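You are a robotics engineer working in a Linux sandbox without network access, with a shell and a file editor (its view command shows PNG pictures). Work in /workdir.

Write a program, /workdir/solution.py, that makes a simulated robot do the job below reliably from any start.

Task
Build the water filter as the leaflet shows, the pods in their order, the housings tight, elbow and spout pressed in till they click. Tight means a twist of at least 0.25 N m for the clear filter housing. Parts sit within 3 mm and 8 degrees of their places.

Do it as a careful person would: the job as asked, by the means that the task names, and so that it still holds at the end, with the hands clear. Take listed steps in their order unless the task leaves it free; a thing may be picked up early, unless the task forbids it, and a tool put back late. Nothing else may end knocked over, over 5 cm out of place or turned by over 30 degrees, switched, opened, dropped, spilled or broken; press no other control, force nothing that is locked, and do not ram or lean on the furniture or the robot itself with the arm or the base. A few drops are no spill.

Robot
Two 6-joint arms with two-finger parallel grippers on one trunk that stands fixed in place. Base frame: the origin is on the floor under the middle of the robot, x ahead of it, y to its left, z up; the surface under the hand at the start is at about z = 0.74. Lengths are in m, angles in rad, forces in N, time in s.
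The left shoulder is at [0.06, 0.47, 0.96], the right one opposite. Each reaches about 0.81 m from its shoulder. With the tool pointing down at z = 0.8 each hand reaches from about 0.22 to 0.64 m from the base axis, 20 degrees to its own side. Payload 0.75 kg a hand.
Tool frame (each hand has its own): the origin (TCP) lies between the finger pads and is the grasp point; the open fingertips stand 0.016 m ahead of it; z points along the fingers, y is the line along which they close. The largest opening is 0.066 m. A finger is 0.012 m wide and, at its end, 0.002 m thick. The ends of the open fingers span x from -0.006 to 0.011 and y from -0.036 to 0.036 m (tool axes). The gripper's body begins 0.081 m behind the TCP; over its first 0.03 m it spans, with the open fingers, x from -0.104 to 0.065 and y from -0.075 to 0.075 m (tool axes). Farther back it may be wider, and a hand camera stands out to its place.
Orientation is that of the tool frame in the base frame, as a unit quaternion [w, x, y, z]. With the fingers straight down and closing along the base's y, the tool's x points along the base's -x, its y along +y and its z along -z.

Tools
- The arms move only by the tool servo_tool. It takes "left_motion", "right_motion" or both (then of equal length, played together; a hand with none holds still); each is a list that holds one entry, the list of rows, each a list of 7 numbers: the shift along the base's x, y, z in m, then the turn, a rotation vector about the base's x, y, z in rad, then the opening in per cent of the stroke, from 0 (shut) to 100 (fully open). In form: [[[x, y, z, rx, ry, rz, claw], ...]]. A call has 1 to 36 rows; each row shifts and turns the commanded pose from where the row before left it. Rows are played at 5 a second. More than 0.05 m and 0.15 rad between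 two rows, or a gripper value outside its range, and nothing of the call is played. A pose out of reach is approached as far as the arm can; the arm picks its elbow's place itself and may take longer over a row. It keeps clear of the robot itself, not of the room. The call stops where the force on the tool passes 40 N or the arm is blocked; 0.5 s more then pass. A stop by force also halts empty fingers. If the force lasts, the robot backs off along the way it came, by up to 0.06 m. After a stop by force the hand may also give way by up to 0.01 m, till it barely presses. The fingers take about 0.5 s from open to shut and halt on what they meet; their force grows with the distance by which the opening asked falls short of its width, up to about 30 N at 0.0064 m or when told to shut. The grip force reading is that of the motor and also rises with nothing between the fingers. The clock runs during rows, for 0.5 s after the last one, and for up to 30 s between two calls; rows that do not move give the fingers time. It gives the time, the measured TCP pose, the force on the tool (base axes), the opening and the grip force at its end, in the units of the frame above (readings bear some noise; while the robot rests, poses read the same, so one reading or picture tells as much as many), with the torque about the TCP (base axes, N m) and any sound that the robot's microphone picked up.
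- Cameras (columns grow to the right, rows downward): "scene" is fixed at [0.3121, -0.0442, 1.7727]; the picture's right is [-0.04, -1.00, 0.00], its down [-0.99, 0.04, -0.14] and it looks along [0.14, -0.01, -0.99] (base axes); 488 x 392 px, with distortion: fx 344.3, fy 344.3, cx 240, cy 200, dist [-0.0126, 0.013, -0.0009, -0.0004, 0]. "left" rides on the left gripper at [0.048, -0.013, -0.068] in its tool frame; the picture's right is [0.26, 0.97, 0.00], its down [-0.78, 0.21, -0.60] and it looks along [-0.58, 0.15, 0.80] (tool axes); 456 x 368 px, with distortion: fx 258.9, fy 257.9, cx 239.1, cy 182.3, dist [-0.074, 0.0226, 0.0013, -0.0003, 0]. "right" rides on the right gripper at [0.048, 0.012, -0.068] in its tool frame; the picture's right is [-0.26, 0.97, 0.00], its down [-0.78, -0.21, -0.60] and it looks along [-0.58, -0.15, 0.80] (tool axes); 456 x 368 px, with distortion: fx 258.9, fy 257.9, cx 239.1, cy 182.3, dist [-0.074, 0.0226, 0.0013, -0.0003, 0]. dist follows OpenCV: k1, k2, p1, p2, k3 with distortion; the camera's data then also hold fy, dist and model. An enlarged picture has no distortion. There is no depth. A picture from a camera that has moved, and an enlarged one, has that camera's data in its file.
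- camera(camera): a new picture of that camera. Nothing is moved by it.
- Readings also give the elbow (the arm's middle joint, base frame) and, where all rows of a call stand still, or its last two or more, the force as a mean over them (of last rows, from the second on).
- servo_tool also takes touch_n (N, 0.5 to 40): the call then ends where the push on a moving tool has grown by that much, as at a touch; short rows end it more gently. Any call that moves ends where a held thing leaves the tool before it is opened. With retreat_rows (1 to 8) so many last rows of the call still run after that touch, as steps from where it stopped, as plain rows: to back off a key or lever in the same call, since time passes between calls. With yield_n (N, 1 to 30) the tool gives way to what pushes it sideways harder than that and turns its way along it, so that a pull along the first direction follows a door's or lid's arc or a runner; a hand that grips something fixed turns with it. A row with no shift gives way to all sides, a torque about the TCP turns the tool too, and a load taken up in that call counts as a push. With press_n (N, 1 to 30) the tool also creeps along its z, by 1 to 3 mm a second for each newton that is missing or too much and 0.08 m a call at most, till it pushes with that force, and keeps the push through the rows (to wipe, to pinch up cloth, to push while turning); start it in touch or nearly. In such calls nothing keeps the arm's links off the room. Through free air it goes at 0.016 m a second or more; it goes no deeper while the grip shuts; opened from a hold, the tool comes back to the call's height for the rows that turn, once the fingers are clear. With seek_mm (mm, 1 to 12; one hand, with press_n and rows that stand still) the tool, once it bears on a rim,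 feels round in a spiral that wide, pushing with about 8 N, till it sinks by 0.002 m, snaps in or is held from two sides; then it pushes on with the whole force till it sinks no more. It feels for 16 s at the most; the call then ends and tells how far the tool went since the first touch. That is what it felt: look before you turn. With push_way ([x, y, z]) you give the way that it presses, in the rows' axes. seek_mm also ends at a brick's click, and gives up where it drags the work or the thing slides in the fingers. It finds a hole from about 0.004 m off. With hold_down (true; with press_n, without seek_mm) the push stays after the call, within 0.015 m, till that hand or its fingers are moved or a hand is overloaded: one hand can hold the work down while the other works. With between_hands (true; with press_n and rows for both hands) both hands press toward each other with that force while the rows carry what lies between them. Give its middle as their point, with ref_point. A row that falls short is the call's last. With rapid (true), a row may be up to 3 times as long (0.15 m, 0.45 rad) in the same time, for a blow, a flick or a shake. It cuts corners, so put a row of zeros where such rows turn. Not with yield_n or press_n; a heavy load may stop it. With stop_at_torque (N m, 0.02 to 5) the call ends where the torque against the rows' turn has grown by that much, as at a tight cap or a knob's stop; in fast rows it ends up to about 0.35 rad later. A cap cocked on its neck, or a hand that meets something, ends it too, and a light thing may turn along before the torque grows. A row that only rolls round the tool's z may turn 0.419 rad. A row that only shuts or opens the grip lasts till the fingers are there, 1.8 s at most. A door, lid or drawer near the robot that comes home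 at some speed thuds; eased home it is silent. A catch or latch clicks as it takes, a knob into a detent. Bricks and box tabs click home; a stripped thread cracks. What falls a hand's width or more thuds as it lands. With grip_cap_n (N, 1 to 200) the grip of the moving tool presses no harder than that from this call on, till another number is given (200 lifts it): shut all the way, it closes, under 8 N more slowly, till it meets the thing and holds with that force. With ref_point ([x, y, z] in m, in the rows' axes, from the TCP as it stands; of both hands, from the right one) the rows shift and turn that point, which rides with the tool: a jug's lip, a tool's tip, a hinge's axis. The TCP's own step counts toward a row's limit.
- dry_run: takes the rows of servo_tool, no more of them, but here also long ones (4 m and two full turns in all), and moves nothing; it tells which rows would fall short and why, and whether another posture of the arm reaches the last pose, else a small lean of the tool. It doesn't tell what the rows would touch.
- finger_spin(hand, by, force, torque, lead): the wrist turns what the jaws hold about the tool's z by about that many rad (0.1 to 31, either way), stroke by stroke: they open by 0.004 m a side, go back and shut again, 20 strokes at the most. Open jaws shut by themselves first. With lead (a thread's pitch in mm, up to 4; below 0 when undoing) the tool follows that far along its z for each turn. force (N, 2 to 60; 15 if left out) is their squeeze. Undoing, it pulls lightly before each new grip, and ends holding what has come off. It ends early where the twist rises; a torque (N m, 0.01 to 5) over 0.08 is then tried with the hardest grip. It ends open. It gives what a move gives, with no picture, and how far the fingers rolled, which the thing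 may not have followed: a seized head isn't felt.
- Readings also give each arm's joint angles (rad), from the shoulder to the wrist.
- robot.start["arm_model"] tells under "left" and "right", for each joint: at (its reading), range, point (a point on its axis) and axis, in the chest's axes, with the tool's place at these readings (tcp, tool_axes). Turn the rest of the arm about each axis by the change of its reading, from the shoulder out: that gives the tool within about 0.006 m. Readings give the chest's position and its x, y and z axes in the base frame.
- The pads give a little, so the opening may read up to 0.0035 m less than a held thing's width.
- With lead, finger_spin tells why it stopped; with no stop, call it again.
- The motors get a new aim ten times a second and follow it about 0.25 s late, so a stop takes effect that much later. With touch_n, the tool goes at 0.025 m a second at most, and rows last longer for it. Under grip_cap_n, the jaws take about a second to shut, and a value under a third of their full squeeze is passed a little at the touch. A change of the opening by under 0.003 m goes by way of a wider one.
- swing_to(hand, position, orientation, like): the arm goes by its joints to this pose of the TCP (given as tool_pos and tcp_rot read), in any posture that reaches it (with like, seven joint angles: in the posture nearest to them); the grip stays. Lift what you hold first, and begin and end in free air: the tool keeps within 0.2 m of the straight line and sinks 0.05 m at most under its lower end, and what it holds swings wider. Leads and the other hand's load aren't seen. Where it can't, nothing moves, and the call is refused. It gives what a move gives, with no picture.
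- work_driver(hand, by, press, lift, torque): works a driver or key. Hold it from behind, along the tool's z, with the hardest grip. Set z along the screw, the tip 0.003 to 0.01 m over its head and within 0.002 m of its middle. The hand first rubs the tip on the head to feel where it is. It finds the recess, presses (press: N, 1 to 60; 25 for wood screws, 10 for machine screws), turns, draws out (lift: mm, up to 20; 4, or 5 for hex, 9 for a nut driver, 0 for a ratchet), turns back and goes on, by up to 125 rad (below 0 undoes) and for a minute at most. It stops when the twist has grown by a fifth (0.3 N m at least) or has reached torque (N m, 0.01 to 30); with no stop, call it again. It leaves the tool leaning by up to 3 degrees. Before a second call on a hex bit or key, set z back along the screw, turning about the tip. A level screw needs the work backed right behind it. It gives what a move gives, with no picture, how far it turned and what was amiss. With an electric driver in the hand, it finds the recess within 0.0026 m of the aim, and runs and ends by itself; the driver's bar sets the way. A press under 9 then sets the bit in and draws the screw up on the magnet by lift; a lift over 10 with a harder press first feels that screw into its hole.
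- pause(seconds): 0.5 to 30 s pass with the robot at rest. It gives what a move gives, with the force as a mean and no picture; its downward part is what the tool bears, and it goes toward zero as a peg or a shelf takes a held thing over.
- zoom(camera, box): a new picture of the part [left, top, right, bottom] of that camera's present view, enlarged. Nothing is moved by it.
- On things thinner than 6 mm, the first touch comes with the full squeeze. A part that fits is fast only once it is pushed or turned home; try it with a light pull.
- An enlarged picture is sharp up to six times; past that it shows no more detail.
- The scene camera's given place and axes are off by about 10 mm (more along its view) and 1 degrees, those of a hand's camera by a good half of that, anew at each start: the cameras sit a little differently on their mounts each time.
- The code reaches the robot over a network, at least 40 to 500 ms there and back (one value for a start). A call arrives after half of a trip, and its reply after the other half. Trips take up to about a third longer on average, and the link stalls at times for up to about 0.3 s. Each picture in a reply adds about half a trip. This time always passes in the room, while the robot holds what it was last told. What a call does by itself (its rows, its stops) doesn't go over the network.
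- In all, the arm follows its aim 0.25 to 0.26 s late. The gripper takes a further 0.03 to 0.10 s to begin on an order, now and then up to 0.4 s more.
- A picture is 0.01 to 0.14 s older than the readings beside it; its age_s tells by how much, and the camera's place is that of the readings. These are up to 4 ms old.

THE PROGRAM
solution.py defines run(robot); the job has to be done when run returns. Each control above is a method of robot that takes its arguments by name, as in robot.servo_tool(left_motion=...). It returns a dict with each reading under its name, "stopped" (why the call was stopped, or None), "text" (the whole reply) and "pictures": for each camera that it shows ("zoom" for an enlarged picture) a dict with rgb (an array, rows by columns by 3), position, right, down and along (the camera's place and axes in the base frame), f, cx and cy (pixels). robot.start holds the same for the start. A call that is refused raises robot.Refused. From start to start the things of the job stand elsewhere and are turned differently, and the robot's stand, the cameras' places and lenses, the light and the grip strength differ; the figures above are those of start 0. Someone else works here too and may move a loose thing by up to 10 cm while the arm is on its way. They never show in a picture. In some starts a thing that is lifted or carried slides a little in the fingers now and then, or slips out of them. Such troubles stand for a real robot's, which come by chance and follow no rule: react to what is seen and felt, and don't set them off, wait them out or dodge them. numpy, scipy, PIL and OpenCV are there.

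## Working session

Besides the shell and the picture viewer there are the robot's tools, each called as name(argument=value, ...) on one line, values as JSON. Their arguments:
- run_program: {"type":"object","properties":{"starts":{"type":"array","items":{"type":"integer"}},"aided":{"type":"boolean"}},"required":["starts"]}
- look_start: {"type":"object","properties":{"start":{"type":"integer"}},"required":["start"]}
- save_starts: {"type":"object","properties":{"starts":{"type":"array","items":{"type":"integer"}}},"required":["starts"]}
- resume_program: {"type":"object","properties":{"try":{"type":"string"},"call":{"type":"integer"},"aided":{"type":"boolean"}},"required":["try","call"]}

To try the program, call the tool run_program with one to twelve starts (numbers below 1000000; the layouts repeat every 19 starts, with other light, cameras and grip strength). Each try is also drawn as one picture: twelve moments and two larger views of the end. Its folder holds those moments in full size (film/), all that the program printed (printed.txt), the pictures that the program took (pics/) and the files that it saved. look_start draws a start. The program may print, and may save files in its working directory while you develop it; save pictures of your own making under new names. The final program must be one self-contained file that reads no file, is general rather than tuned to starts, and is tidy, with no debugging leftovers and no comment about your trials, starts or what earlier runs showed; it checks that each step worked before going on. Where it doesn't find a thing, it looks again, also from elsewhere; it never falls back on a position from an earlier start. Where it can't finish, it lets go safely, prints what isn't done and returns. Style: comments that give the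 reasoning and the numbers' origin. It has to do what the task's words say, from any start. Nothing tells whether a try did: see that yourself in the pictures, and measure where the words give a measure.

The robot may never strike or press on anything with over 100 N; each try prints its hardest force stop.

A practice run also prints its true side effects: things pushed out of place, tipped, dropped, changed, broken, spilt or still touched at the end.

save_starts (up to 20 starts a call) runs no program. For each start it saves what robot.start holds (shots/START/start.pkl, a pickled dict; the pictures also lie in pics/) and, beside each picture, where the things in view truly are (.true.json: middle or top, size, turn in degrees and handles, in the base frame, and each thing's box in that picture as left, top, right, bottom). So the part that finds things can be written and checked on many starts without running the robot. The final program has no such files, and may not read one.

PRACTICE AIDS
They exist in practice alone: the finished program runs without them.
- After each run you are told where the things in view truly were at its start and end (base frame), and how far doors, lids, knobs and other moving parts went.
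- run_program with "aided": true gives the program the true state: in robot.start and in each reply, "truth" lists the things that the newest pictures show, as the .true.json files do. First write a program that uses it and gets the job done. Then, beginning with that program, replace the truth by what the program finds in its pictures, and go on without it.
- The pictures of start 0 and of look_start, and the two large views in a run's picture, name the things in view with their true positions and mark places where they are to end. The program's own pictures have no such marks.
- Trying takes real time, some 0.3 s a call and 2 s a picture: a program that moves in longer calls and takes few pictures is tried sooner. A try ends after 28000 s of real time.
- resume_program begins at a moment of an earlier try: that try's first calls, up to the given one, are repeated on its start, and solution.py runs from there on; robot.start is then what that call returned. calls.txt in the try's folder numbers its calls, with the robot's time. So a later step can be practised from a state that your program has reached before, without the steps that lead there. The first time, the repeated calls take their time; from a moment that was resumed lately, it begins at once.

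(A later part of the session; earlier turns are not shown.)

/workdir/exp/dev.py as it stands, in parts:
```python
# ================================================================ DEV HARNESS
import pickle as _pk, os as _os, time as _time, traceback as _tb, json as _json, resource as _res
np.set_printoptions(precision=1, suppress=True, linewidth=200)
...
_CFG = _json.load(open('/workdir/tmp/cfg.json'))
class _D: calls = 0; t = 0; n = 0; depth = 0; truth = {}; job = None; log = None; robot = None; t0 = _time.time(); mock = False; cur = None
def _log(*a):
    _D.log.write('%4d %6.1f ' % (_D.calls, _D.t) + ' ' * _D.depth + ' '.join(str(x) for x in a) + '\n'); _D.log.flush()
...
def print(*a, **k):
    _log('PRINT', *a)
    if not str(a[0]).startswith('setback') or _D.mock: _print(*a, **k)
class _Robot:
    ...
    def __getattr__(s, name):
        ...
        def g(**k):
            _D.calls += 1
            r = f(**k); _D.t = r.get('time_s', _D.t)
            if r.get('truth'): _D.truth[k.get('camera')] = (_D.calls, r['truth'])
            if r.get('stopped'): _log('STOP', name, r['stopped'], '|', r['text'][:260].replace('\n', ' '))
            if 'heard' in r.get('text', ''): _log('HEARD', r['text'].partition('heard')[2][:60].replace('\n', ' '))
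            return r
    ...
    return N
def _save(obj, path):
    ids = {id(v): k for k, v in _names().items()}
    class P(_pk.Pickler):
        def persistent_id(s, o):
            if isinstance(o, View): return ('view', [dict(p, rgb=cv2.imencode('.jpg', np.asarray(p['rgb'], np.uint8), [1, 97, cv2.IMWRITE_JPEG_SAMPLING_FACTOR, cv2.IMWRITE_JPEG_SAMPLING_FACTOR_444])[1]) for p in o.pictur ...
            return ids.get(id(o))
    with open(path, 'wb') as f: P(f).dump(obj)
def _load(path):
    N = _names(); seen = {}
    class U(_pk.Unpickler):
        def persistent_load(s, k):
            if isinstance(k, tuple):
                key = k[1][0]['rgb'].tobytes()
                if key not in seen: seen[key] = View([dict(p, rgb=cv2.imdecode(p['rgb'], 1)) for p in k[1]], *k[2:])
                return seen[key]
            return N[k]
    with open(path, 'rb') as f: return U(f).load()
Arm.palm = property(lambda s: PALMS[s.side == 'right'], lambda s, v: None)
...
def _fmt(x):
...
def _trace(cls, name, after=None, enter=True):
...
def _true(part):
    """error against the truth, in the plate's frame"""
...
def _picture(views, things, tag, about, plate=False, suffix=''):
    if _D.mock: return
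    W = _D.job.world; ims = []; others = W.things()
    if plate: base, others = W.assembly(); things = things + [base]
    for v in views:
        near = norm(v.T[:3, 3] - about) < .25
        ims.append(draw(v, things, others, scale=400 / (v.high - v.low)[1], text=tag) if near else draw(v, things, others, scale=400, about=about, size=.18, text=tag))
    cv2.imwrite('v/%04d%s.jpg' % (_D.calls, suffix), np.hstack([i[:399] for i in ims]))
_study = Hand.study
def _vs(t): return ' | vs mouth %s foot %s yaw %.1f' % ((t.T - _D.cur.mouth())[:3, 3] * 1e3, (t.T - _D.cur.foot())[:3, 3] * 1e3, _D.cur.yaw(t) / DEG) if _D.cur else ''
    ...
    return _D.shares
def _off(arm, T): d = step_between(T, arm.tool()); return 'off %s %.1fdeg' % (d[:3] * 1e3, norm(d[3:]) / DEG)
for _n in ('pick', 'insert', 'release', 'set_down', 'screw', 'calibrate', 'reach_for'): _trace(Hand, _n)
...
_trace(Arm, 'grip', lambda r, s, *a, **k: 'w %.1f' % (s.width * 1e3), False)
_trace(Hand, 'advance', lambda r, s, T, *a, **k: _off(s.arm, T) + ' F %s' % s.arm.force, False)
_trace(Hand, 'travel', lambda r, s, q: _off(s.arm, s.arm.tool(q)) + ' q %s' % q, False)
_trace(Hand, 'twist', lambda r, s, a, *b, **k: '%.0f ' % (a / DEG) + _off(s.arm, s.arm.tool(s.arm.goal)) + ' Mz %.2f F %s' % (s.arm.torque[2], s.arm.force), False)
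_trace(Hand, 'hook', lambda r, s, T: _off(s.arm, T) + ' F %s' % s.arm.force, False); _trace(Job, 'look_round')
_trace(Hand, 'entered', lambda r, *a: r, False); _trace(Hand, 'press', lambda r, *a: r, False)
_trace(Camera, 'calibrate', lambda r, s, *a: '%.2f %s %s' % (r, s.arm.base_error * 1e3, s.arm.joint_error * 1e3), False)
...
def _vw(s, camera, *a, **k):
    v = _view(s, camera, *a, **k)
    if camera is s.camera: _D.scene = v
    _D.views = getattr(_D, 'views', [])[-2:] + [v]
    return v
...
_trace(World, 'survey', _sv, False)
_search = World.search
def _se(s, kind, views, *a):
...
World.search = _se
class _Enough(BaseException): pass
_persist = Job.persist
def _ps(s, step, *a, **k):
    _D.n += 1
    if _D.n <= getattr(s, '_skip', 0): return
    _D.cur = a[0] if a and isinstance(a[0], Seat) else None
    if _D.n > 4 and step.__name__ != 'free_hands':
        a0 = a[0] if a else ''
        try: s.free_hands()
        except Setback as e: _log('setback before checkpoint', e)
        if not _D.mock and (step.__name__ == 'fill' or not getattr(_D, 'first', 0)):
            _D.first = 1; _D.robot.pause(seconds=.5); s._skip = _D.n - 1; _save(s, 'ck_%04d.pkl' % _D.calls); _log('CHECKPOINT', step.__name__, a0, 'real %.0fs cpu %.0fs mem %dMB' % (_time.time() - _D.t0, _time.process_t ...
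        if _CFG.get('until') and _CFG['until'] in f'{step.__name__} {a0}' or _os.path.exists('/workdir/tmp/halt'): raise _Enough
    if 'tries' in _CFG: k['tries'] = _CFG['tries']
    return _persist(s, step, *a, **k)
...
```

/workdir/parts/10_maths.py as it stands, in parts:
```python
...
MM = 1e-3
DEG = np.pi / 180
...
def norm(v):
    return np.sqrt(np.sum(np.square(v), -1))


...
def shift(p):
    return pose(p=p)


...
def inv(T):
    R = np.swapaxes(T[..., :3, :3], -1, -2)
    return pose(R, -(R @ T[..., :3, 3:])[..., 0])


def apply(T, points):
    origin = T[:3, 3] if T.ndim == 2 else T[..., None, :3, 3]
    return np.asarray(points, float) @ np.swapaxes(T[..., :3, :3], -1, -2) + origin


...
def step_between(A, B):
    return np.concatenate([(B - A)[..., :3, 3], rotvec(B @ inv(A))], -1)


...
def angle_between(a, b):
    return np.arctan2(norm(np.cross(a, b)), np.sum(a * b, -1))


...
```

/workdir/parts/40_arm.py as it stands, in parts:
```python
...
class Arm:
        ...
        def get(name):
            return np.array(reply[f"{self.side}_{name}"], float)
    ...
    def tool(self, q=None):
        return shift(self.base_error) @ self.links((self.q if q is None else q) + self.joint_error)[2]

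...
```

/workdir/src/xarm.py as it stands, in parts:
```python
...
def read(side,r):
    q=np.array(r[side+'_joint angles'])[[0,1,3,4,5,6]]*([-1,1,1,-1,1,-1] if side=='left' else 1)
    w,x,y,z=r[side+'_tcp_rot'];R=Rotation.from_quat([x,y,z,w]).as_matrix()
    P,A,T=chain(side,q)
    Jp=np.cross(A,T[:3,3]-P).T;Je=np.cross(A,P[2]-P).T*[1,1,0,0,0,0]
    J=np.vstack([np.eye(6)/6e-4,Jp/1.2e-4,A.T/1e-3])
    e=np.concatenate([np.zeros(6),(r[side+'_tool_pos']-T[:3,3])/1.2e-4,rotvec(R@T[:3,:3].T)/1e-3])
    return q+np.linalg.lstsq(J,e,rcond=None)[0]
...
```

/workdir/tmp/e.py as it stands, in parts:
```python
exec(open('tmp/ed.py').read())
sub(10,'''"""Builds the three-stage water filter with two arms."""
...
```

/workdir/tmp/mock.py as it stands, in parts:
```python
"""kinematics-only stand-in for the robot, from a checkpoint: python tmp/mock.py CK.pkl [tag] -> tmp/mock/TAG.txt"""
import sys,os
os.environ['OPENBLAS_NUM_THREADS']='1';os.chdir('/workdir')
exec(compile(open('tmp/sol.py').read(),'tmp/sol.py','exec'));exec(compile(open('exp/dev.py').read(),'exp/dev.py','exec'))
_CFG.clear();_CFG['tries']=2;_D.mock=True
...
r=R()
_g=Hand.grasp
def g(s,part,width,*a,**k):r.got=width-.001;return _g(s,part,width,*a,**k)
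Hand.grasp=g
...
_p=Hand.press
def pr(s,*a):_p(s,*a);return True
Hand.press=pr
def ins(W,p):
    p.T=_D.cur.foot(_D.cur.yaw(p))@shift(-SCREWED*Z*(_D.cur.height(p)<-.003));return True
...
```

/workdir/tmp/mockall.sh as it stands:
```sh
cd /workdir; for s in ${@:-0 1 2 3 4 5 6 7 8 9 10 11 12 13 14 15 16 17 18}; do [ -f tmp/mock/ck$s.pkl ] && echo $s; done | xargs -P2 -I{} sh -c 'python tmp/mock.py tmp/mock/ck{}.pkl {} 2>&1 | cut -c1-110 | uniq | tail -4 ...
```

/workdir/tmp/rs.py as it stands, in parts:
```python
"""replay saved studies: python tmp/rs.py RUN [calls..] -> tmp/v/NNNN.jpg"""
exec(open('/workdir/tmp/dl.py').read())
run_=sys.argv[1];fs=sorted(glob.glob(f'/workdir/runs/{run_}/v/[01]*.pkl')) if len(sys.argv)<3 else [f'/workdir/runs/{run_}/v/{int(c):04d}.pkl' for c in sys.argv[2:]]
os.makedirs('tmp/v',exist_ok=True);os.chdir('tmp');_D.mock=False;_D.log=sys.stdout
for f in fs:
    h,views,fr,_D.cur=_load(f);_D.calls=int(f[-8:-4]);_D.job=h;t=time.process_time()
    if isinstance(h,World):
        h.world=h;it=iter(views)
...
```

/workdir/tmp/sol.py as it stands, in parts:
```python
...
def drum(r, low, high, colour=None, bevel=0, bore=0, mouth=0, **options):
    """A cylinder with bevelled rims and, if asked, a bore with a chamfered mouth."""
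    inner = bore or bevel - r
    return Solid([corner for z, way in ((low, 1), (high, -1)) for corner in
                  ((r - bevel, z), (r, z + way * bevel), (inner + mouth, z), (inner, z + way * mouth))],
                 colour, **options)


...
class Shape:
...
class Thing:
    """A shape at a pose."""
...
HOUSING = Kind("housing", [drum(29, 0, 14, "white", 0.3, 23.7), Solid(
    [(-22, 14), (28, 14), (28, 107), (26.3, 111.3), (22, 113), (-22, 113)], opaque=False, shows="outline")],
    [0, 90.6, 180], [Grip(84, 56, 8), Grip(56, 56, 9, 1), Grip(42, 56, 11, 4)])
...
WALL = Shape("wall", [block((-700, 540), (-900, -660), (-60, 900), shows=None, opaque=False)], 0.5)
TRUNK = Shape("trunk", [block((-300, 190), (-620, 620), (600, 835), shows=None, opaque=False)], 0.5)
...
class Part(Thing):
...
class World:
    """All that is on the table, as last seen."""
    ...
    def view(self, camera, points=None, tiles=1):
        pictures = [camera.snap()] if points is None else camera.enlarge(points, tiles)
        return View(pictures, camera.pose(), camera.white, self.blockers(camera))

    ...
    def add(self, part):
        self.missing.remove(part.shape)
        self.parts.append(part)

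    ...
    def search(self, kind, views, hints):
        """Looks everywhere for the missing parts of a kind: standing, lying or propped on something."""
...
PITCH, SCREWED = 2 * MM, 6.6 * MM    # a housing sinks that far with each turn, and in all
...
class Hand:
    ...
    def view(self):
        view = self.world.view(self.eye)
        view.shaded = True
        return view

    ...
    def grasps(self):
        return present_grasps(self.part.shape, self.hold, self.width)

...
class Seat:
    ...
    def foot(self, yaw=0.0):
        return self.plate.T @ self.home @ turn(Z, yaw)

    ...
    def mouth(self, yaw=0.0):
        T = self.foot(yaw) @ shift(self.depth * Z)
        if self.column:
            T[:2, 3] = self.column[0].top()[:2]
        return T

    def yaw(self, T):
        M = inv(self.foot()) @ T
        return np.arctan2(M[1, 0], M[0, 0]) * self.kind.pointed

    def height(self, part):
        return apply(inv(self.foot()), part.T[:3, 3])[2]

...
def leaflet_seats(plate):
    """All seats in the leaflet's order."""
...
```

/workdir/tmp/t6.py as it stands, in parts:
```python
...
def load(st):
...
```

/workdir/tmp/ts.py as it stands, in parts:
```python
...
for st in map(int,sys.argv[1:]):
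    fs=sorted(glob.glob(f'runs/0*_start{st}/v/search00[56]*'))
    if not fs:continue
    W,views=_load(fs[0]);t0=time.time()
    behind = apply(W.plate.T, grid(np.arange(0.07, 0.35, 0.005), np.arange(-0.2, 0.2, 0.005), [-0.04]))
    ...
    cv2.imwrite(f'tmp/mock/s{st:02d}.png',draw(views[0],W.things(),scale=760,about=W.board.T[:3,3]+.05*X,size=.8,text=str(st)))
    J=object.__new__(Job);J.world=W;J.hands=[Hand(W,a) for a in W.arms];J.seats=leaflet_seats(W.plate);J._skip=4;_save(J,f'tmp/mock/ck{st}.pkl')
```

```bash
cd /workdir && cat parts/60_planning.py parts/25_kit.py parts/45_cameras.py
```

```text
# ---------------------------------------------------------------- planning
# Plans keep clear of the joints' ends, of a straight elbow and of a straight wrist.
EASY_LOW = np.array([-2.0, -1.2, 0.45, -2.85, 0.17, -2.85])
EASY_HIGH = np.array([2.0, 1.212, 2.8, 2.85, 2.08, 2.85])
PAD = 3 * MM * X     # the fingertips' middle is this far off the tool's axis
PADS = PAD + 10 * MM * Z


class Grasps:
    """Ways to hold a part, as tool poses in its frame. Runs of `alike` differ only by a turn about its axis.

    A grasp never turns out quite as planned, so one that has been made may use up the plan's reserves.
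    """

    def __init__(self, kind, poses, widths, costs, made=False):
        self.poses, self.widths, self.costs = poses, widths, costs
        self.leeway = (6 if made else 0.3) * MM     # how much sooner than the part the fingertips may touch down
        self.flattest = (82 if made else 70.5) * DEG
        self.low, self.high = np.array([EASY_LOW, EASY_HIGH]) + 0.6 * made * np.array(
            [JOINT_LOW - EASY_LOW, JOINT_HIGH - EASY_HIGH])
        self.alike = 1 if kind.pointed else 36
        self.openings = np.minimum(widths + 0.018, STROKE)
        # How far back the hand must be for its fingertips to clear the part by 2 cm.
        x, _, z = np.moveaxis(apply(inv(poses), kind.surface[::3]), -1, 0)
        self.backs = np.maximum(0.036 - np.where(np.abs(x) < 0.025, z, 0).min(1), 0.04)


def crowding(distance, margin):
    """What it costs to come that near to something: little beyond the margin, ever more within it."""
    room = np.maximum(distance, -MM) - margin
    return np.where(distance > 0, 2.5 * np.exp(-room / (4 * MM)) + (np.minimum(room, 0) / (1.2 * MM)) ** 2, np.inf)


@cache
def all_grasps(kind):
    poses, widths, costs = [], [], []
    for grip in kind.grips:
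        for pitch in grip.pitches:
            ring = (shift(MM * (grip.height * Z + grip.aside * X)) @ leaning(np.array(grip.bearings) * DEG, pitch * DEG)
                    @ shift(-PAD - MM * (grip.edgeward * X + grip.ahead * Z)))
            for run in np.split(ring, len(ring) if kind.pointed else 1):
                fingers, palm = (gaps(apply(run[0], points), [Thing(kind, np.eye(4))], 0.03).min()
                                 for points in (finger_points((grip.width + 2) * MM)[0], PALMS[0].surface))
                if fingers > 0 and palm > 4 * MM:
                    poses += list(run)
                    widths += [grip.width * MM] * len(run)
                    costs += [grip.cost + crowding(palm, 6 * MM)] * len(run)
    return Grasps(kind, np.array(poses), np.array(widths), np.array(costs))


def present_grasps(kind, hold, width):
    """The one grasp that a hand has, with all the turns about the part's axis that change nothing."""
    turns = turn(Z, np.arange(1 if kind.pointed else 36) * 10 * DEG)
    return Grasps(kind, turns @ inv(hold), np.full(len(turns), width), np.zeros(len(turns)), made=True)


def finger_points(openings):
    return np.concatenate([finger.surface + side * np.reshape(openings, (-1, 1, 1)) / 2 * Y
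                           for finger, side in zip(FINGERS, (1, -1))], 1)


def arm_points(arm, q, openings):
    """For each posture, points on the fingers, the palm and the underside of the forearm."""
    elbow, wrist, tool = arm.links(q + arm.joint_error)
    forearm = np.linspace(wrist, elbow, 12, axis=1)[:, :8, None] + 0.035 * unit(spokes(1, 1)[::2] - Z)
    return arm.base_error + np.concatenate(
        [apply(tool, finger_points(openings)), apply(tool, arm.palm.surface), forearm.reshape(len(q), -1, 3)], 1)


def drawn_back(tool, distance):
    """The tool moved back along its fingers; a flat hand also rises, clear of the table and of a straight wrist."""
    pitch = np.arctan2(-tool[..., 2, 0], -tool[..., 2, 2])
    return tool @ turn(Y, 0.4 * (pitch - np.clip(pitch, -35 * DEG, 35 * DEG))) @ shift(-np.multiply.outer(distance, Z))


def headroom(part, obstacles):
    """How far the part has to be lifted to come free."""
    surface = apply(part.T, part.shape.surface)
    return next((lift for lift in np.arange(0.025, 0.14, 0.005)
                 if gaps(surface + lift * Z, obstacles, 0.02).min() > 0.015), 0.04)


class Site:
    """A pose at which a hand is to take up or set down a part, with the cost of each grasp there.

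    The open hand comes and goes along its fingers; the loaded one straight up or down, by rise.
    """

    def __init__(self, hand, part, grasps, obstacles, extra=0.0, rise=None):
        self.hand, self.part, self.grasps, self.obstacles = hand, part, grasps, obstacles
        self.rise = headroom(part, obstacles) if rise is None else rise
        self.cost, self.checked = np.full(len(grasps.poses), np.inf, np.float32), np.zeros(len(grasps.poses), bool)
        index = np.flatnonzero(grasps.poses[:, :3, 2] @ part.T[2, :3] < -np.cos(grasps.flattest))
        for stops in (1, 3):
            tools = self.stops(index)[:stops]
            q = hand.arm.joints(tools)
            easy = np.all((q > grasps.low) & (q < grasps.high) & (np.abs(q - q[0]) < 1), (0, 2))
            index, q, tool = index[easy], q[:, easy], tools[0, easy]
        self.cost[index] = (
            extra + grasps.costs[index]
            + ((np.arccos(np.minimum(-tool[:, 2, 2], 1)) - 28 * DEG) / (28 * DEG)) ** 2
            + 3 * np.clip(tool[:, 2, 0] + 0.3, 0, 1)     # the camera sees best from below the fingers
            + 2 * np.abs(tool[:, 2, 1])                  # fingers side by side disturb a part least
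            # The arm follows its orders badly when stretched out or with a straight wrist.
            + 40 * np.clip(1 - q[..., 2].min(0), 0, 1) ** 3 + 40 * np.clip(0.6 - q[..., 4].min(0), 0, 1) ** 3
            + 600 * np.clip(q[0, :, 1] - 1.12, 0, 1) ** 2 + 0.15 * (q[0, :, 3] ** 2 + q[0, :, 5] ** 2)
            # What has gone wrong is better tried from another side.
            + sum(3 * np.exp(-np.sum(((tool - T)[:, :3] / (0.6, 0.6, 0.6, 0.03)) ** 2, (1, 2))) for T in hand.mishaps))

    def stops(self, index):
        """The tool's poses: at the part, drawn back, and lifted."""
        at = self.part.T @ self.grasps.poses[index]
        return np.stack([at, drawn_back(at, self.grasps.backs[index]), shift(self.rise * Z) @ at])

    def check(self, index):
        """Adds to these grasps' costs for each thing that the arm comes near."""
        arm, (at, back, lifted) = self.hand.arm, self.stops(index)
        q = arm.joints(np.concatenate([at, (at + back) / 2, back, (at + lifted) / 2, lifted]))
        points = arm_points(arm, q, np.tile(self.grasps.openings[index], 5)).reshape(5, len(index), -1, 3)
        points = np.concatenate([points, points[2::2] + 0.025 * Z, points[2:3] + 0.05 * Z])    # and on, upward
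        # The fingertips may all but touch; the farther back, the more room is asked.
        margin = np.minimum(0.06 * (0.016 - apply(inv(at[0]), points[0, 0])[:, 2]), 6 * MM)
        leeway = np.where(margin < 1.5 * MM, self.grasps.leeway, 0)
        for _, near, distance in nearby(points.reshape(-1, 3), self.obstacles, 0.018):
            cost, (_, grasp, point) = np.zeros(len(index)), np.unravel_index(near, points.shape[:3])
            np.maximum.at(cost, grasp, crowding(distance + leeway[point], margin[point]))
            self.cost[index] += cost
        self.checked[index] = True


Move = namedtuple("Move", "cost sites choices")
NO_MOVE = Move(np.inf, (), ())


def best_move(sites, limit=np.inf, rigid=False):
    """The cheapest grasp that serves at all the sites; unless rigid, a round part may end turned any way.

    Looking for collisions is the dear part, so it is done only for the grasps that are in the lead.
    """
    alike = 1 if rigid else sites[0].grasps.alike
    while True:
        tables = [site.cost.reshape(-1, alike) for site in sites]
        total = sum(table.min(1) for table in tables)
        row = total.argmin()
        if total[row] >= limit:
            return NO_MOVE
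        choices = [row * alike + table[row].argmin() for table in tables]
        if all(site.checked[k] for site, k in zip(sites, choices)):
            return Move(total[row], sites, choices)
        for site, table, k in zip(sites, tables, choices):
            if not site.checked[k]:
                open_ = np.flatnonzero(~site.checked & np.isfinite(site.cost + np.repeat(total, alike)))
                promise = site.cost[open_] + total[open_ // alike] - table.min(1)[open_ // alike]
                site.check(open_[np.argsort(promise)[:24]])


def best_site(sites):
    """The best of several ways to set down what a hand holds."""
    best = NO_MOVE
    for site in sorted(sites, key=lambda site: site.cost.min()):
        best = min(best, best_move([site], best.cost), key=lambda move: move.cost)
    return best


def best_chain(layers):
    """The first of the cheapest moves that take a part to one place of each layer in turn, with the cost of all.

    A place is a pair of sites, one for each hand.
    """
    alike = layers[0][0][0].grasps.alike
    while all(layers):
        tables = [np.array([[site.cost for site in place] for place in layer]).reshape(len(layer), 2, -1, alike).min(3)
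                  for layer in layers]
        arriving = [tables[-1]]     # by place, hand and grasp: the cost of setting it down there and of all that follows
        for table in tables[-2::-1]:
            onward = (table + arriving[0].min(0)).min((1, 2))
            arriving.insert(0, table + onward[:, None, None])
        if onward.min() == np.inf:
            break
        here, moves = onward.argmin(), []
        for k in range(len(layers) - 1):
            there, hand, _ = np.unravel_index((tables[k][here] + arriving[k + 1]).argmin(), tables[k + 1].shape)
            moves.append(best_move([layers[k][here][hand], layers[k + 1][there][hand]]))
            here = there
        cost = sum(move.cost for move in moves)
        if cost < onward.min() + 1.5 * len(moves) - 1:
            return moves[0]._replace(cost=cost)
    return NO_MOVE


def raised(arm, q, height):
    """The posture with the tool lifted to that height, and drawn in as far as the arm's reach demands."""
    T = arm.tool(q)
    T[2, 3] = max(T[2, 3], height)
    for posture in arm.joints(shift(np.outer(np.arange(0, 0.12, 0.01), unit((arm.shoulder - T[:3, 3]) * (1 - Z)))) @ T):
        if np.all((posture > EASY_LOW - 0.1) & (posture < EASY_HIGH + 0.06) & (np.abs(posture - q) < 1.5)):
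            return posture
    return q - (T[2, 3] - arm.tool(q)[2, 3]) / norm(T[:2, 3] - arm.shoulder[:2]) * np.eye(6)[1]


def route(arm, q, obstacles, load):
    """Stops on a way to q that clears the obstacles: up, across and down, no higher than need be."""
    ways, ends = [], arm.tool(np.array([arm.goal, q]))[:, :3, 3]
    for height in (0, 0.86, 0.9, 0.94, 0.98, 1.02, 1.07):
        stops = [raised(arm, arm.goal, height), raised(arm, q, height), q]
        stops = [stop for stop, other in zip(stops, (arm.goal, q)) if norm(stop - other) > 0.02] + [q]
        path = np.vstack([np.linspace(a, b, int(norm(b - a) / 0.045) + 2) for a, b in zip([arm.goal, *stops], stops)])
        tools = arm.tool(path)
        points = np.concatenate([arm_points(arm, path, max(arm.opening, arm.width)), apply(tools, load)], 1)
        room = gaps(points.reshape(-1, 3), obstacles, 0.025).reshape(len(path), -1).min(1)
        # On the way 25 mm are wanted; near its ends, no more than can be had there.
        wanted = np.minimum((room[[0, -1], None] + 0.25 * norm(tools[:, :3, 3] - ends[:, None])).min(0), 0.025)
        ways.append((np.max(wanted - room), room.min() - min(room[0], room[-1], 3 * MM), stops))
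        if ways[-1][0] < 4 * MM:
            break
    _, worst, stops = min(ways, key=lambda way: way[0])
    if worst < -2 * MM:
        raise Setback("no free way")
    return stops
# ---------------------------------------------------------------- the kit
# Sizes and colours of the kit, as measured in enlarged pictures. A colour is its hue
# and the tolerance on it in degrees, then the ranges of its saturation and of its
# brightness, with the base plate taken as white.
COLOURS = {
    None: (0, 999, -1, 2, -1, 9),
    "red": (8, 11, 0.38, 2, 0.12, 9),
    "orange": (23, 8, 0.56, 2, 0.2, 9),
    "yellow": (48, 9, 0.5, 2, 0.2, 9),
    "green": (125, 30, 0.22, 2, 0.08, 9),
    "blue": (220, 18, 0.28, 2, 0.1, 9),
    "purple": (272, 22, 0.24, 2, 0.1, 9),
    "white": (0, 999, -1, 0.19, 0.33, 9),
    "black": (0, 999, -1, 0.3, -1, 0.4),
    "wood": (31, 14, 0.25, 0.7, 0.15, 9),
}
# Heights. The plate fixes the frame that all is measured in, so only their differences count.
TABLE_TOP, BOARD_TOP, PLATE_TOP = 0.74, 0.752, 0.7817
STATIONS, PORTS = (90, 0, -90), (152.3, -152.3)   # along the plate, from IN to OUT
BOSS, STEM = 14, 18

PLATE = Shape("base plate", [
    block((-45.4, 45.4), (-175.5, 175.5), (-29.7, 0), "white"),
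    *(Solid([(23.5, 0), (23.5, 12), (21.5, BOSS), (7, BOSS), (5.5, 12.5), (5.5, 0)], "white", shift(y * MM * Y))
      for y in STATIONS),
    *(drum(15, 0, 0.1, colour, bore=8.6, at=shift(y * MM * Y), shows="outline")
      for y, colour in zip(PORTS, ("green", "black")))])
BOARD = Shape("board", [block((-168, 168), (-351, 351), (-12, 0), "wood")], 0.05)


class Kind(Shape):
    """A kind of part. Its origin is the middle of its foot, and z points up when it is in place.

    rests: the tilts about its x (degrees) at which it lies still on a flat surface.
    grips: see Grip, the better ones first.
    """

    def __init__(self, name, solids, rests, grips, two_ended=False, pointed=False):
        super().__init__(name, solids)
        self.rests, self.grips, self.two_ended, self.pointed = np.array(rests) * DEG, grips, two_ended, pointed
        self.length = self.high[2]
        self.anchor = solids[0].surface(4 * MM).mean(0)    # the spot that pictures tell best


# Where the pads take a part, in mm: the height on its axis, its width there and how far ahead
# of the TCP that spot lies (the fingers end at 16). cost marks the less secure grips; the
# fingertip ones are for parts at the edge of the reach. pitches are the angles between the
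# fingers and the axis, bearings the sides that the hand can come from, aside is how far
# the spot is off the axis, and edgeward how far it is off the pads' middle line.
Grip = namedtuple("Grip", "height width ahead cost pitches bearings aside edgeward",
                  defaults=(0, [*range(-150, 0, 10), *range(0, 120, 5), *range(120, 190, 10)], range(0, 360, 10), 0, 0))

RING = Kind("ring", [Solid([(26 + 2 * np.cos(a), 2 + 2 * np.sin(a)) for a in np.arange(16) * np.pi / 8],
                           "red", shows="outline")], [0],
            [Grip(2, 56, 11.5), Grip(2.6, 56, 14.7, 3, edgeward=3)], two_ended=True)
TUBE = Kind("tube", [drum(5, 0, 103, bevel=1)], [90], [Grip(76, 10, 7), Grip(70, 10, 14.5, 3)], two_ended=True)
CARTRIDGES = [Kind(f"{colour} cartridge", [drum(19.5, 0, 80, colour, 1, 5.5, 2)], [0, 90],
                   [Grip(60, 39, 8), Grip(40, 39, 9, 1), Grip(69, 39, 11, 4)], two_ended=True) for colour in ("white", "black")]
PODS = [Kind(f"{colour} pod", [drum(19.4, 0, 20, colour, 1, 5.5, 2), drum(19.5, 1, 3), drum(19.5, 17, 19)], [0, 90],
             [Grip(12, 39, 10), Grip(15, 39, 12.5, 3)], two_ended=True)
        for colour in ("orange", "green", "yellow", "purple")]
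CAP = Kind("cap", [drum(10, 0, 16, "blue", 1), drum(18, 0, 3, "blue")], [0, 122, 180],
           [Grip(11.5, 20, 12), Grip(1.5, 36, 12, 3), Grip(13, 20, 13, 3, range(24, 48))])
HOUSING = Kind("housing", [drum(29, 0, 14, "white", 0.3, 23.7), Solid(
    [(-22, 14), (28, 14), (28, 107), (26.3, 111.3), (22, 113), (-22, 113)], opaque=False, shows="outline")],
    [0, 90.6, 180], [Grip(84, 56, 8), Grip(56, 56, 9, 1), Grip(42, 56, 11, 4)])
ELBOW = Kind("elbow", [Solid([(-8, 18), (10, 18), (10, 40.2), (8, 42.2), (-8, 42.2)], "green"), drum(6, 0, 18, "green"),
                       drum(8, 0, 27, "green", 1, 4, at=along(-X, 32.7 * MM * Z))], [92, -92],
             [Grip(32.5, 20, 9, bearings=[*range(-30, 40, 10), *range(150, 220, 10)]),
              Grip(32.7, 37, 12, 1.5, bearings=(90, -90), aside=-8.5)], pointed=True)
BEND = [(0, 0, 42), *((x + 25 * np.cos(a), 0, 119.3 + 25 * np.sin(a)) for x, begin in ((-25, 0), (-31, 90))
                      for a in (begin + np.linspace(0, 90, 5)) * DEG), (-56, 0, 109)]
SPOUT = Kind("spout", [Solid([(-8, 18), (10, 18), (10, 40.2), (8, 42.2), (-8, 42.2)]), drum(6, 0, 18),
                       *(rod(a, b, 4.8) for a, b in zip(BEND, BEND[1:]))],
             [92, -92], [Grip(31, 20, 9), Grip(31, 20, 12, 1.5)], pointed=True)

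RACK = Shape("rack", [block((-76, 76), (-17, 17), (0, 24), "wood")])
BAR = Shape("bar", [block((-36, 36), (-10, 10), (0, 8), "wood")])
PAGE = turn(Y, -61 * DEG)
LEAFLET = Shape("leaflet", [
    Solid([(x, y, z) for x, z in ((1, -2), (150, 267), (200, -2)) for y in (-209, 209)], shows=None),
    block((1, 308), (-209, 209), (-2, 0), "white", at=PAGE, shows="outline")], 0.05)
# Its printed frame and its view from above tell the sheet's rim from the other lines.
PRINT = [block((11, 98), (-200, 200), (-0.1, 0), "white", at=PAGE, shows="outline"),
         block((32, 69), (-195.5, -57), (-0.1, 0), at=PAGE, shows="outline"),
         *(drum(10.5, -0.1, 0, "white", at=PAGE @ shift(MM * (50.5 * X + y * Y)), shows="outline")
           for y in (-91.5, -127, -162))]
# The table stands in a corner of the room. These two are given from the board's middle.
TABLE = Shape("table", [block((-215, 540), (-700, 700), (-60, -12), shows=None)], 0.5)
WALL = Shape("wall", [block((-700, 540), (-900, -660), (-60, 900), shows=None, opaque=False)], 0.5)
TRUNK = Shape("trunk", [block((-300, 190), (-620, 620), (600, 835), shows=None, opaque=False)], 0.5)
# Cloths and a tray lie on either side of the board; these blocks keep the arms above them.
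CLUTTER = Shape("clutter", [block((-200, 400), (395, 700), (-12, 55), shows=None, opaque=False),
                            block((-200, 440), (-700, -354), (-12, 25), shows=None)], 0.5)
# The holders that the kit comes in, with the places of the parts on them.
HOLDERS = [(RACK, [(TUBE, shift(MM * (x * X + 6 * Z))) for x in (-53, 0, 53)]),
           (RACK, [(ELBOW, shift(MM * (6 * Z - 53 * X))), (SPOUT, shift(MM * (6 * Z + 53 * X)) @ turn(Z, np.pi))]),
           *[(BAR, [(RING, shift(8 * MM * Z))])] * 3]

# The gripper in the tool's frame; a finger is given as z, span in x and thickness, its tip at y = 0.
FINGER = ((16, (-2.5, 8.5), 2), (0, (-9, 14), 10), (-20, (-17, 20), 19), (-50, (-29, 29), 26), (-73, (-22, 22), 26))
FINGERS = [Shape("finger", [Solid([corner for z, xs, thick in FINGER for x in xs for corner in (
    (x, side * 0.05 * (16 - z), z), (0.8 * x, side * thick, z))])], 10 * MM) for side in (1, -1)]
PALMS = [Shape("palm", [
    block((-20, 20), (-75, 75), (-100, -73)),       # rail
    Solid([(x, y, z) for x, z in ((20, -100), (20, -88), (53, -70), (57, -70), (65, -83), (54, -94))
           for y in ys]),                           # camera
    block((-42, 30), (-35, 35), (-200, -85)),       # motor and wrist
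    block((-118, -40), (-30, 30), (-140, -92))],    # bracket
    18 * MM) for ys in ((-24, -4), (4, 24))]
# ---------------------------------------------------------------- cameras

class Camera:
    """The scene camera, or with an arm the one on its gripper."""

    def __init__(self, robot, name, arm=None):
        self.robot, self.name, self.arm = robot, name, arm
        self.whole = robot.start["pictures"][name]
        self.white = whitest([self.whole])
        self.mount = inv(arm.links(arm.q)[2]) @ told_pose(self.whole) if arm else told_pose(self.whole)

    def pose(self):
        return self.arm.tool() @ self.mount if self.arm else self.mount

    def snap(self):
        return self.robot.camera(camera=self.name)["pictures"][self.name]

    def enlarge(self, points, tiles=1):
        """Enlarged pictures, tiles by tiles of them, that together show the points."""
        whole, p = self.whole, apply(inv(self.pose()), points)
        pixels = whole["f"] * p[:, :2] / np.maximum(p[:, 2:], 0.01) + [whole["cx"], whole["cy"]]
        frame = np.array(np.shape(whole["rgb"])[1::-1])
        low = np.clip(pixels.min(0), 0, frame * 5 / 6)      # past six times there is no more detail
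        high = np.clip(pixels.max(0), low + frame / 6, frame)
        size = (high - low + 6 * (tiles - 1)) / tiles
        corners = low + (size - 6) * grid(range(tiles), range(tiles))
        return [self.robot.zoom(camera=self.name, box=[int(v) for v in (*corner, *(corner + size))])["pictures"]["zoom"]
                for corner in corners]

    def calibrate(self, shots, landmarks, others):
        """Finds the errors of the arm's readings from pictures of known things.

        shots holds (joint readings, picture, what blocked the view). The errors are a
        shift of the arm's base, an offset of each joint and the camera's seat on the gripper.
        """
        arm, told = self.arm, self.mount
        self.white = whitest([picture for _, picture, _ in shots])
        views = [View([picture], None, self.white, blockers) for _, picture, blockers in shots]
        readings = np.array([q for q, _, _ in shots])
        likely = np.array([15, 15, 20, 25, 6, 6, 40, 40, 40, 5, 5, 5, 7, 7, 7]) * 1e-3

        def poses(errors):
            arm.base_error, arm.joint_error, seat = np.split(errors * likely, [3, 9])
            self.mount = told @ nudged(np.eye(4), seat)
            return arm.tool(readings) @ self.mount

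        def misfit(errors):
            return np.r_[errors, (weights @ step_between(seen, poses(errors))[..., None]).ravel()]
        errors = np.zeros(15)
        for shifts, turns in ((0.01, 0.045), (0.003, 0.01), (0.002, 0.005)):
            freedoms, weights = [], []
            for view, T in zip(views, poses(errors)):
                view.T = T
                freedoms.append(Freedom(view, shifts, turns))
                if turns > 0.005:
                    fit(freedoms[-1:], landmarks, [view], others)
            if turns <= 0.005:
                fit(freedoms + [flat(thing, 2 * MM, 0.005) for thing in landmarks[1:]], landmarks, views, others, roam=False)
            for freedom in freedoms:
                # Play in the joints leaves about 0.5 mm and 1.5 mrad that no offset explains.
                doubt = np.linalg.inv(freedom.knowledge) * np.outer(freedom.spread, freedom.spread)
                weights.append(np.linalg.inv(np.linalg.cholesky(doubt + np.diag(np.repeat([0.5e-3, 1.5e-3], 3) ** 2))))
            seen, weights = np.array([view.T for view in views]), np.array(weights)
            solution = least_squares(misfit, errors, loss="soft_l1", f_scale=2)
            errors = solution.x
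        return np.median(np.abs(solution.fun[15:]))
```

```bash
cd /workdir && cat tmp/ed.py && python - <<'E'
exec(open('tmp/ed.py').read())
P='exp/dev.py'
s=open(P).read()
a=s.index('_study = Hand.study');b=s.index('def _off(arm, T)')
s=s[:a]+'''def _vs(t): return ' | vs mouth %s foot %s yaw %.1f' % ((t.T - _D.cur.mouth())[:3, 3] * 1e3, (t.T - _D.cur.foot())[:3, 3] * 1e3, _D.cur.yaw(t.T) / DEG) if _D.cur else ''
_fit, _best_fit = fit, best_fit
def fit(*a, **k): _D.shares = _fit(*a, **k); return _D.shares
def best_fit(*a, **k): _D.shares = [_best_fit(*a, **k)]; return _D.shares[0]
def _watch(cls, name):
    f = getattr(cls, name)
    def g(s, *a):
        W = getattr(s, 'world', s); outer = not _D.inside; _D.inside += 1
        t = a[0] if isinstance(a[0], Thing) else s.part; T0 = t and (s.arm.tool() @ s.hold if name.startswith('study') else t.T); p0 = W.plate.T; r = 'FAILED'; _D.shares = [0]
        if outer:
            _D.views = [(v, v.T) for v in a if isinstance(v, View)]
            if _CFG.get('keep') and not _D.mock:
                lv, W.last_view = W.last_view, None; state = _dumps((s, name, [x for x in a if not isinstance(x, View)], _D.cur)); W.last_view = lv
        try: r = f(s, *a); return r
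        finally:
            _D.inside -= 1; views = [v for v, _ in _D.views]; plate = name in ('inspect', 'study_site')
            o = '%s share %s' % ('' if r is None else r, np.array2string(np.array(_D.shares), precision=2))
            if t: o += ' | %s d%s r%.1f tilt %.1f' % (t.shape.name, (t.anchor - apply(T0, t.shape.anchor)) * 1e3, angle_between(T0[:3, 2], t.T[:3, 2]) / DEG, t.tilt / DEG)
            if name == 'study_site' and len(views) > 1: o += ' | plate %s cam %s' % (step_between(p0, W.plate.T)[[0, 1, 2, 5]] * 1e3, (apply(views[1].T @ inv(_D.views[1][1]), p0[:3, 3]) - p0[:3, 3]) * 1e3)
            if plate and t: o += _vs(t)
            if outer or not r: _log(name, o, _true(t) if t else '')
            if outer and views:
                _picture(views, [t] if t else [], '%d %s %s' % (_D.calls, name, t.shape.name if t else ''), t.anchor if t else a[0], plate)
                if _CFG.get('keep') and not _D.mock:
                    for v, T in _D.views: v.T = T
                    _save((state, views), 'v/%04d.pkl' % _D.calls)
    setattr(cls, name, g)
for _c, _n in ((Hand, 'sees'), (Hand, 'study_load'), (Hand, 'study_site'), (World, 'inspect')): _watch(_c, _n)
def _F(arm): return np.array(arm.reply[arm.side + '_ft_force'], float)
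'''+s[b:]
s=s.replace("mock = False; cur = None","mock = False; cur = None; inside = 0; views = []")
s=s.replace('''def _save(obj, path):
''','''def _save(obj, path): open(path, 'wb').write(_dumps(obj))
def _load(path): return _loads(open(path, 'rb').read())
def _dumps(obj):
''').replace('''    with open(path, 'wb') as f: P(f).dump(obj)
def _load(path):''','''    f = _io.BytesIO(); P(f).dump(obj); return f.getvalue()
def _loads(data):''').replace("    with open(path, 'rb') as f: return U(f).load()","    return U(_io.BytesIO(data)).load()").replace("import pickle as _pk,","import io as _io, pickle as _pk,")
s=s.replace("s.arm.force","_F(s.arm)").replace("s.arm.torque[2]","s.arm.reply[s.arm.side + '_wrist_torque'][2]")
s=s.replace("_trace(Hand, 'hook', lambda r, s, T: _off(s.arm, T) + ' F %s' % _F(s.arm), False)","_trace(Hand, 'hook', lambda r, s, *a: _off(s.arm, s.arm.tool(s.arm.goal)) + ' F %s' % _F(s.arm), False)")
s=s.replace("_trace(Hand, 'press', lambda r, *a: r, False)","_trace(Hand, 'press', lambda r, s: s.arm.sounds)")
s=s.replace("    _D.views = getattr(_D, 'views', [])[-2:] + [v]","    _D.views = _D.views[-3:] + [(v, v.T)]")
a=s.index('_search = World.search');b=s.index('class _Enough')
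s=s[:a]+'''_find = World.find_missing
def _fm(s, views):
    if not _D.mock: _save((s, views), 'v/search%04d.pkl' % _D.calls)
    n = len(s.parts); _find(s, views); _log('search', [_fmt(p) for p in s.parts[n:]])
World.find_missing = _fm
'''+s[b:]
s=s.replace('''            _D.calls += 1
''','''            _D.calls += 1
            if _time.time() - _D.t0 > 60 * _CFG.get('minutes', 1e5) or _os.path.exists('halt'): _log('HALT'); raise _Enough
''')
s=s.replace('''    _D.cur = a[0] if a and isinstance(a[0], Seat) else None
''','''    _D.cur = a[0] if a and isinstance(a[0], Seat) else None
    if 'only' in _CFG and (step.__name__ == 'fetch_early' or _D.cur and not re.search(_CFG['only'], str(_D.cur))):
        if _D.cur and _D.cur.kind is HOUSING: s.world.fixtures.append(Thing(_GHOST, _D.cur.foot()))
        return
''')
s=s.replace("class _Enough(BaseException): pass","class _Enough(BaseException): pass\n_GHOST = Shape('ghost', [drum(29, -6, 107, shows=None, opaque=False)])")
open(P,'w').write(s)

open('tmp/rs.py','w').write('''"""replay saved studies: python tmp/rs.py RUN [calls..] -> tmp/v/NNNN.jpg"""
exec(open('/workdir/tmp/dl.py').read())
run_=sys.argv[1];fs=sorted(glob.glob(f'/workdir/runs/{run_}/v/[012]*.pkl')) if len(sys.argv)<3 else [f'/workdir/runs/{run_}/v/{int(c):04d}.pkl' for c in sys.argv[2:]]
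os.makedirs('tmp/v',exist_ok=True);os.chdir('tmp');_D.mock=False;_D.log=sys.stdout
for f in fs:
    _D.calls=int(f[-8:-4]);t=time.process_time();replay(f);_D.t=time.process_time()-t
''')
open('tmp/dl.py','a').write('''
def recall(f):
    """(object, method name, args, views); also from the old format"""
    x=_load(f)
    if len(x)==2:
        s,name,a,_D.cur=_loads(x[0]);views=x[1]
    else:
        s,views,fr,seat=x;W=getattr(s,'world',s)
        _D.cur=seat and [o for o in leaflet_seats(W.plate) if str(o)==str(seat)][0]
        if seat:_D.cur.column=()
        if isinstance(s,World):name,a='inspect',[fr]
        elif len(views)>1:name,a='study_site',[_D.cur.mouth()[:3,3]]
        elif s.part:name,a='study_load',[]
        else:name,a='sees',[fr[0].subject,.03]
    W=getattr(s,'world',s);_D.job=type('J',(),dict(world=W));it=iter(views+views[-1:])
    def vw(*a):v=next(it);_D.views.append((v,v.T));return v
    W.view=vw
    if name=='study_load':a=[s.view()]
    return s,name,a,views
def replay(f):
    s,name,a,views=recall(f)
    try:return getattr(s,name)(*a)
    except Setback as e:print(e)
''')
s=open('tmp/ts.py').read()
s=s.replace("fs=sorted(glob.glob(f'runs/0*_start{st}/v/search00[56]*'))","fs=sorted(glob.glob(f'runs/0*_start{st}/v/search00[56]*'));fs=[f for f in fs if f.split('/')[1]==fs[-1].split('/')[1]]")
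s=s.replace("W,views=_load(fs[0]);t0=time.time()","W,views=_load(fs[0]);t0=time.time();W.doubted=[];snd=[]\n    for a in W.arms:a.sounds=snd\n    W.fixtures=[t for t in W.fixtures if t.shape not in (TRUNK,WALL)]")
s=s.replace("J.world=W;","J.world=W;J.sounds=snd;")
open('tmp/ts.py','w').write(s)
s=open('tmp/mock.py').read()
s=s.replace("def g(s,part,width,*a,**k):r.got=width-.001;return _g(s,part,width,*a,**k)","def g(s,part,site,k):r.got=site.grasps.widths[k]-.001;return _g(s,part,site,k)")
s=s.replace("def pr(s,*a):_p(s,*a);return True","def pr(s,*a):_p(s,*a);s.arm.sounds.append('snap')")
a=s.index('def ins(W,p)');b=s.index('tag=sys')
s=s[:a]+'''lost=[]
def ins(W,p,fr=None):
    if fr:return True
    if p not in W.parts:
        o=[o for o in lost if o.shape is p.shape and norm(o.middle-p.middle)<.02]
        if not o:return False
        lost.remove(o[0])
    p.T=_D.cur.foot(_D.cur.yaw(p.T))@shift(-SCREWED*Z*(_D.cur.height(p)<-.003));return True
World.inspect=ins;fit=lambda *a,**k:[.8]
_l=World.lose
def lose(W,p):_l(W,p);lost.append(p)
def survey(W,*a):
    while lost:p=lost.pop();W.add(Part(p.shape,shift(MM*Z)@p.T))
World.lose=lose;World.survey=survey
def sl(s,*a):
    if s.part:s.part.T=s.arm.tool()@s.hold
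    return True
Hand.sees=lambda *a:True;Hand.view=lambda *a:None;Hand.study_load=Hand.study_site=sl
'''+s[b:]
open('tmp/mock.py','w').write(s)
E
python build.py; rm tmp/mock/[px]0*; (python tmp/ts.py 0 1 2 3 4 5 6 7 8 9 10 11 12 13 > tmp/o1.txt 2>&1 & python tmp/ts.py 14 15 16 17 18 20 21 22 23 24 26 27 28 29 > tmp/o2.txt 2>&1; wait); cat tmp/o1.txt tmp/o2.txt
```

```text
import glob
def sub(n,a,b,cnt=1):
    p=glob.glob(f'/workdir/parts/{n}*.py')[0] if isinstance(n,int) else n;s=open(p).read()
    assert s.count(a)>=1,(p,a[:60]);assert cnt!=1 or s.count(a)==1,('many',p,a[:60]);open(p,'w').write(s.replace(a,b))
def between(n,a,b,new):
    p=glob.glob(f'/workdir/parts/{n}*.py')[0] if isinstance(n,int) else n;s=open(p).read()
    i=s.index(a);j=s.index(b,i+1) if b else len(s);open(p,'w').write(s[:i]+new+s[j:])
0 29s [] [] low [] false (0.39, 'housing')
1 39s [] [] low [('cap', 0.55), ('white cartridge', 0.49)] false (0.45, 'white cartridge')
2 17s [] [] low [('cap', 0.53)] false (0.46, 'white cartridge')
3 14s [] [] low [] false (0.22, 'white cartridge')
4 14s [] [('yellow pod', [-2.0, -3.0, 0.0], 0, 0)] low [] false (0.41, 'housing')
5 15s [] [] low [] false (0.45, 'housing')
6 38s [] [] low [('cap', 0.49), ('cap', 0.48)] false (0.46, 'white cartridge')
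8 13s [] [] low [] false (0.4, 'housing')
9 19s [] [] low [] false (0.47, 'housing')
10 9s [] [('orange pod', [1.0, -2.0, -2.0], 6, 0)] low [] false (0.29, 'white cartridge')
11 16s [] [] low [] false (0.42, 'housing')
12 15s [] [] low [] false (0.37, 'housing')
13 16s [] [] low [] false (0.39, 'white cartridge')
14 8s [] [] low [] false (0.3, 'white cartridge')
15 25s [] [('orange pod', [1.0, -3.0, -2.0], 3, 0)] low [] false (0.39, 'white cartridge')
16 33s [] [] low [('cap', 0.46)] false (0.42, 'housing')
17 17s [] [] low [] false (0.42, 'white cartridge')
18 11s [] [] low [] false (0.42, 'housing')
20 34s [] [] low [('white cartridge', 0.54)] false (0.42, 'white cartridge')
21 32s [] [] low [('cap', 0.51)] false (0.45, 'white cartridge')
22 24s [] [('yellow pod', [-3.0, -1.0, -7.0], 13, 28)] low [] false (0.42, 'white cartridge')
23 15s [] [] low [] false (0.46, 'white cartridge')
24 19s [] [] low [] false (0.51, 'housing')
26 22s [] [] low [] false (0.45, 'housing')
27 21s [] [('cap', [-0.0, -2.0, -1.0], 9, 0)] low [('cap', 0.54)] false (0.4, 'housing')
28 19s [] [] low [('cap', 0.55), ('cap', 0.54)] false (0.48, 'housing')
29 13s [] [('green pod', [-2.0, -1.0, -1.0], 23, 28)] low [] false (0.4, 'housing')
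```

```bash
cd /workdir && cp tmp/mock/ck26.pkl tmp/mock/ck7.pkl; timeout 570 sh tmp/mockall.sh
```

```text
[0] 0 20 seats 4 relays 479 calls 1284 s sim, 37 s cpu 145 MB
[1] 1 20 seats 4 relays 480 calls 1281 s sim, 45 s cpu 145 MB
[2] 2 20 seats 2 relays 450 calls 1225 s sim, 32 s cpu 153 MB
[3] 3 20 seats 1 relays 440 calls 1177 s sim, 39 s cpu 145 MB
[4] 4 20 seats 2 relays 486 calls 1286 s sim, 34 s cpu 151 MB
[5] 5 20 seats 4 relays 505 calls 1307 s sim, 37 s cpu 146 MB
[6] 6 20 seats 3 relays 467 calls 1237 s sim, 39 s cpu 147 MB
[7] setback: no cap is within reach
[7] not done: cap at station 3, housing at station 2, housing at station 1, housing at station 3, elbow, spout
[7] 7 14 seats 0 relays 176 calls 437 s sim, 35 s cpu 149 MB
[8] 8 20 seats 2 relays 447 calls 1207 s sim, 35 s cpu 145 MB
[9] 9 20 seats 3 relays 462 calls 1253 s sim, 36 s cpu 146 MB
[10] 10 20 seats 2 relays 449 calls 1197 s sim, 39 s cpu 148 MB
[11] 11 20 seats 3 relays 459 calls 1220 s sim, 39 s cpu 145 MB
[12] 12 20 seats 2 relays 447 calls 1215 s sim, 42 s cpu 154 MB
[13] 13 20 seats 2 relays 455 calls 1253 s sim, 41 s cpu 154 MB
[14] 14 20 seats 2 relays 481 calls 1245 s sim, 30 s cpu 149 MB
[15] 15 20 seats 1 relays 448 calls 1198 s sim, 33 s cpu 146 MB
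[16] 16 20 seats 3 relays 465 calls 1265 s sim, 54 s cpu 148 MB
[17] 17 20 seats 5 relays 461 calls 1230 s sim, 58 s cpu 151 MB
[18] 18 20 seats 3 relays 449 calls 1184 s sim, 38 s cpu 148 MB
```

```bash
cd /workdir && grep -E "access|plan|relay" tmp/mock/7.txt | grep -iE "cap|NO_MOVE" | head -30 | cut -c1-200
```

```text
   0    0.0 access -> cap@[530. 290. 760.] t0 [] 1.2 (0c 0.7s)
   0    0.0 access -> cap@[655.  50. 752.] t19 [] inf (0c 0.3s)
   0    0.0 access -> cap@[ 283. -120.  748.] t0 [] 1.9 (0c 2.4s)
   0    0.0 access -> cap@[530. 290. 760.] t0 ['without', 'added'] 1.2 (0c 0.5s)
   0    0.0 access -> cap@[ 283. -120.  748.] t0 ['without', 'added'] 1.9 (0c 1.7s)
   0    0.0 access -> cap@[655.  50. 752.] t19 ['without', 'added'] inf (0c 0.3s)
   0    0.0 access -> cap@[655.  50. 752.] t19 [] inf (0c 0.2s)
   0    0.0 access -> cap@[655.  50. 752.] t19 ['without'] inf (0c 0.2s)
   0    0.0 access -> cap@[655.  50. 752.] t19 [] inf (0c 0.2s)
 153  375.6  access -> cap@[530. 290. 760.] t0 [] 1.2 (0c 0.5s)
 153  375.6  plan -> left c2.1 [cap@[530. 290. 760.] t0 c1.5 hd-143 tl25 q[-0.3  0.9  1.1 -0.3  1.4  2.3]] [cap@[560.  77. 884.] t0 c0.6 hd-40 tl25 q[-0.7  0.8  1.   0.   0.9 -0. ]] True (0c 0.4s)
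 164  403.8  access -> cap@[655.  50. 752.] t19 [] inf (0c 0.2s)
 164  403.8  access -> cap@[655.  50. 752.] t19 ['without'] inf (0c 0.2s)
 164  403.8  plan -> NO_MOVE False (0c 2.2s)
 164  403.8  access -> cap@[ 283. -120.  748.] t0 [] 1.9 (0c 1.6s)
 164  403.8  plan -> right c3.0 [cap@[ 283. -120.  748.] t0 c2.4 hd178 tl30 q[ 0.9  0.7  1.6  0.4  1.1 -2.5]] [cap@[560. -13. 884.] t0 c0.7 hd40 tl30 q[ 0.8  0.8  1.  -0.1  0.8  0.1]] True (0c 1.1s)
 176  436.6  access -> cap@[655.  50. 752.] t19 [] inf (0c 0.2s)
 176  436.6  access -> cap@[655.  50. 752.] t19 ['without'] inf (0c 0.2s)
 176  436.6  plan -> NO_MOVE False (0c 2.0s)
 176  436.6  access -> cap@[655.  50. 752.] t19 [] inf (0c 0.2s)
 176  436.6  access -> cap@[655.  50. 752.] t19 ['without'] inf (0c 0.2s)
 176  436.6  plan -> NO_MOVE False (0c 2.2s)
```

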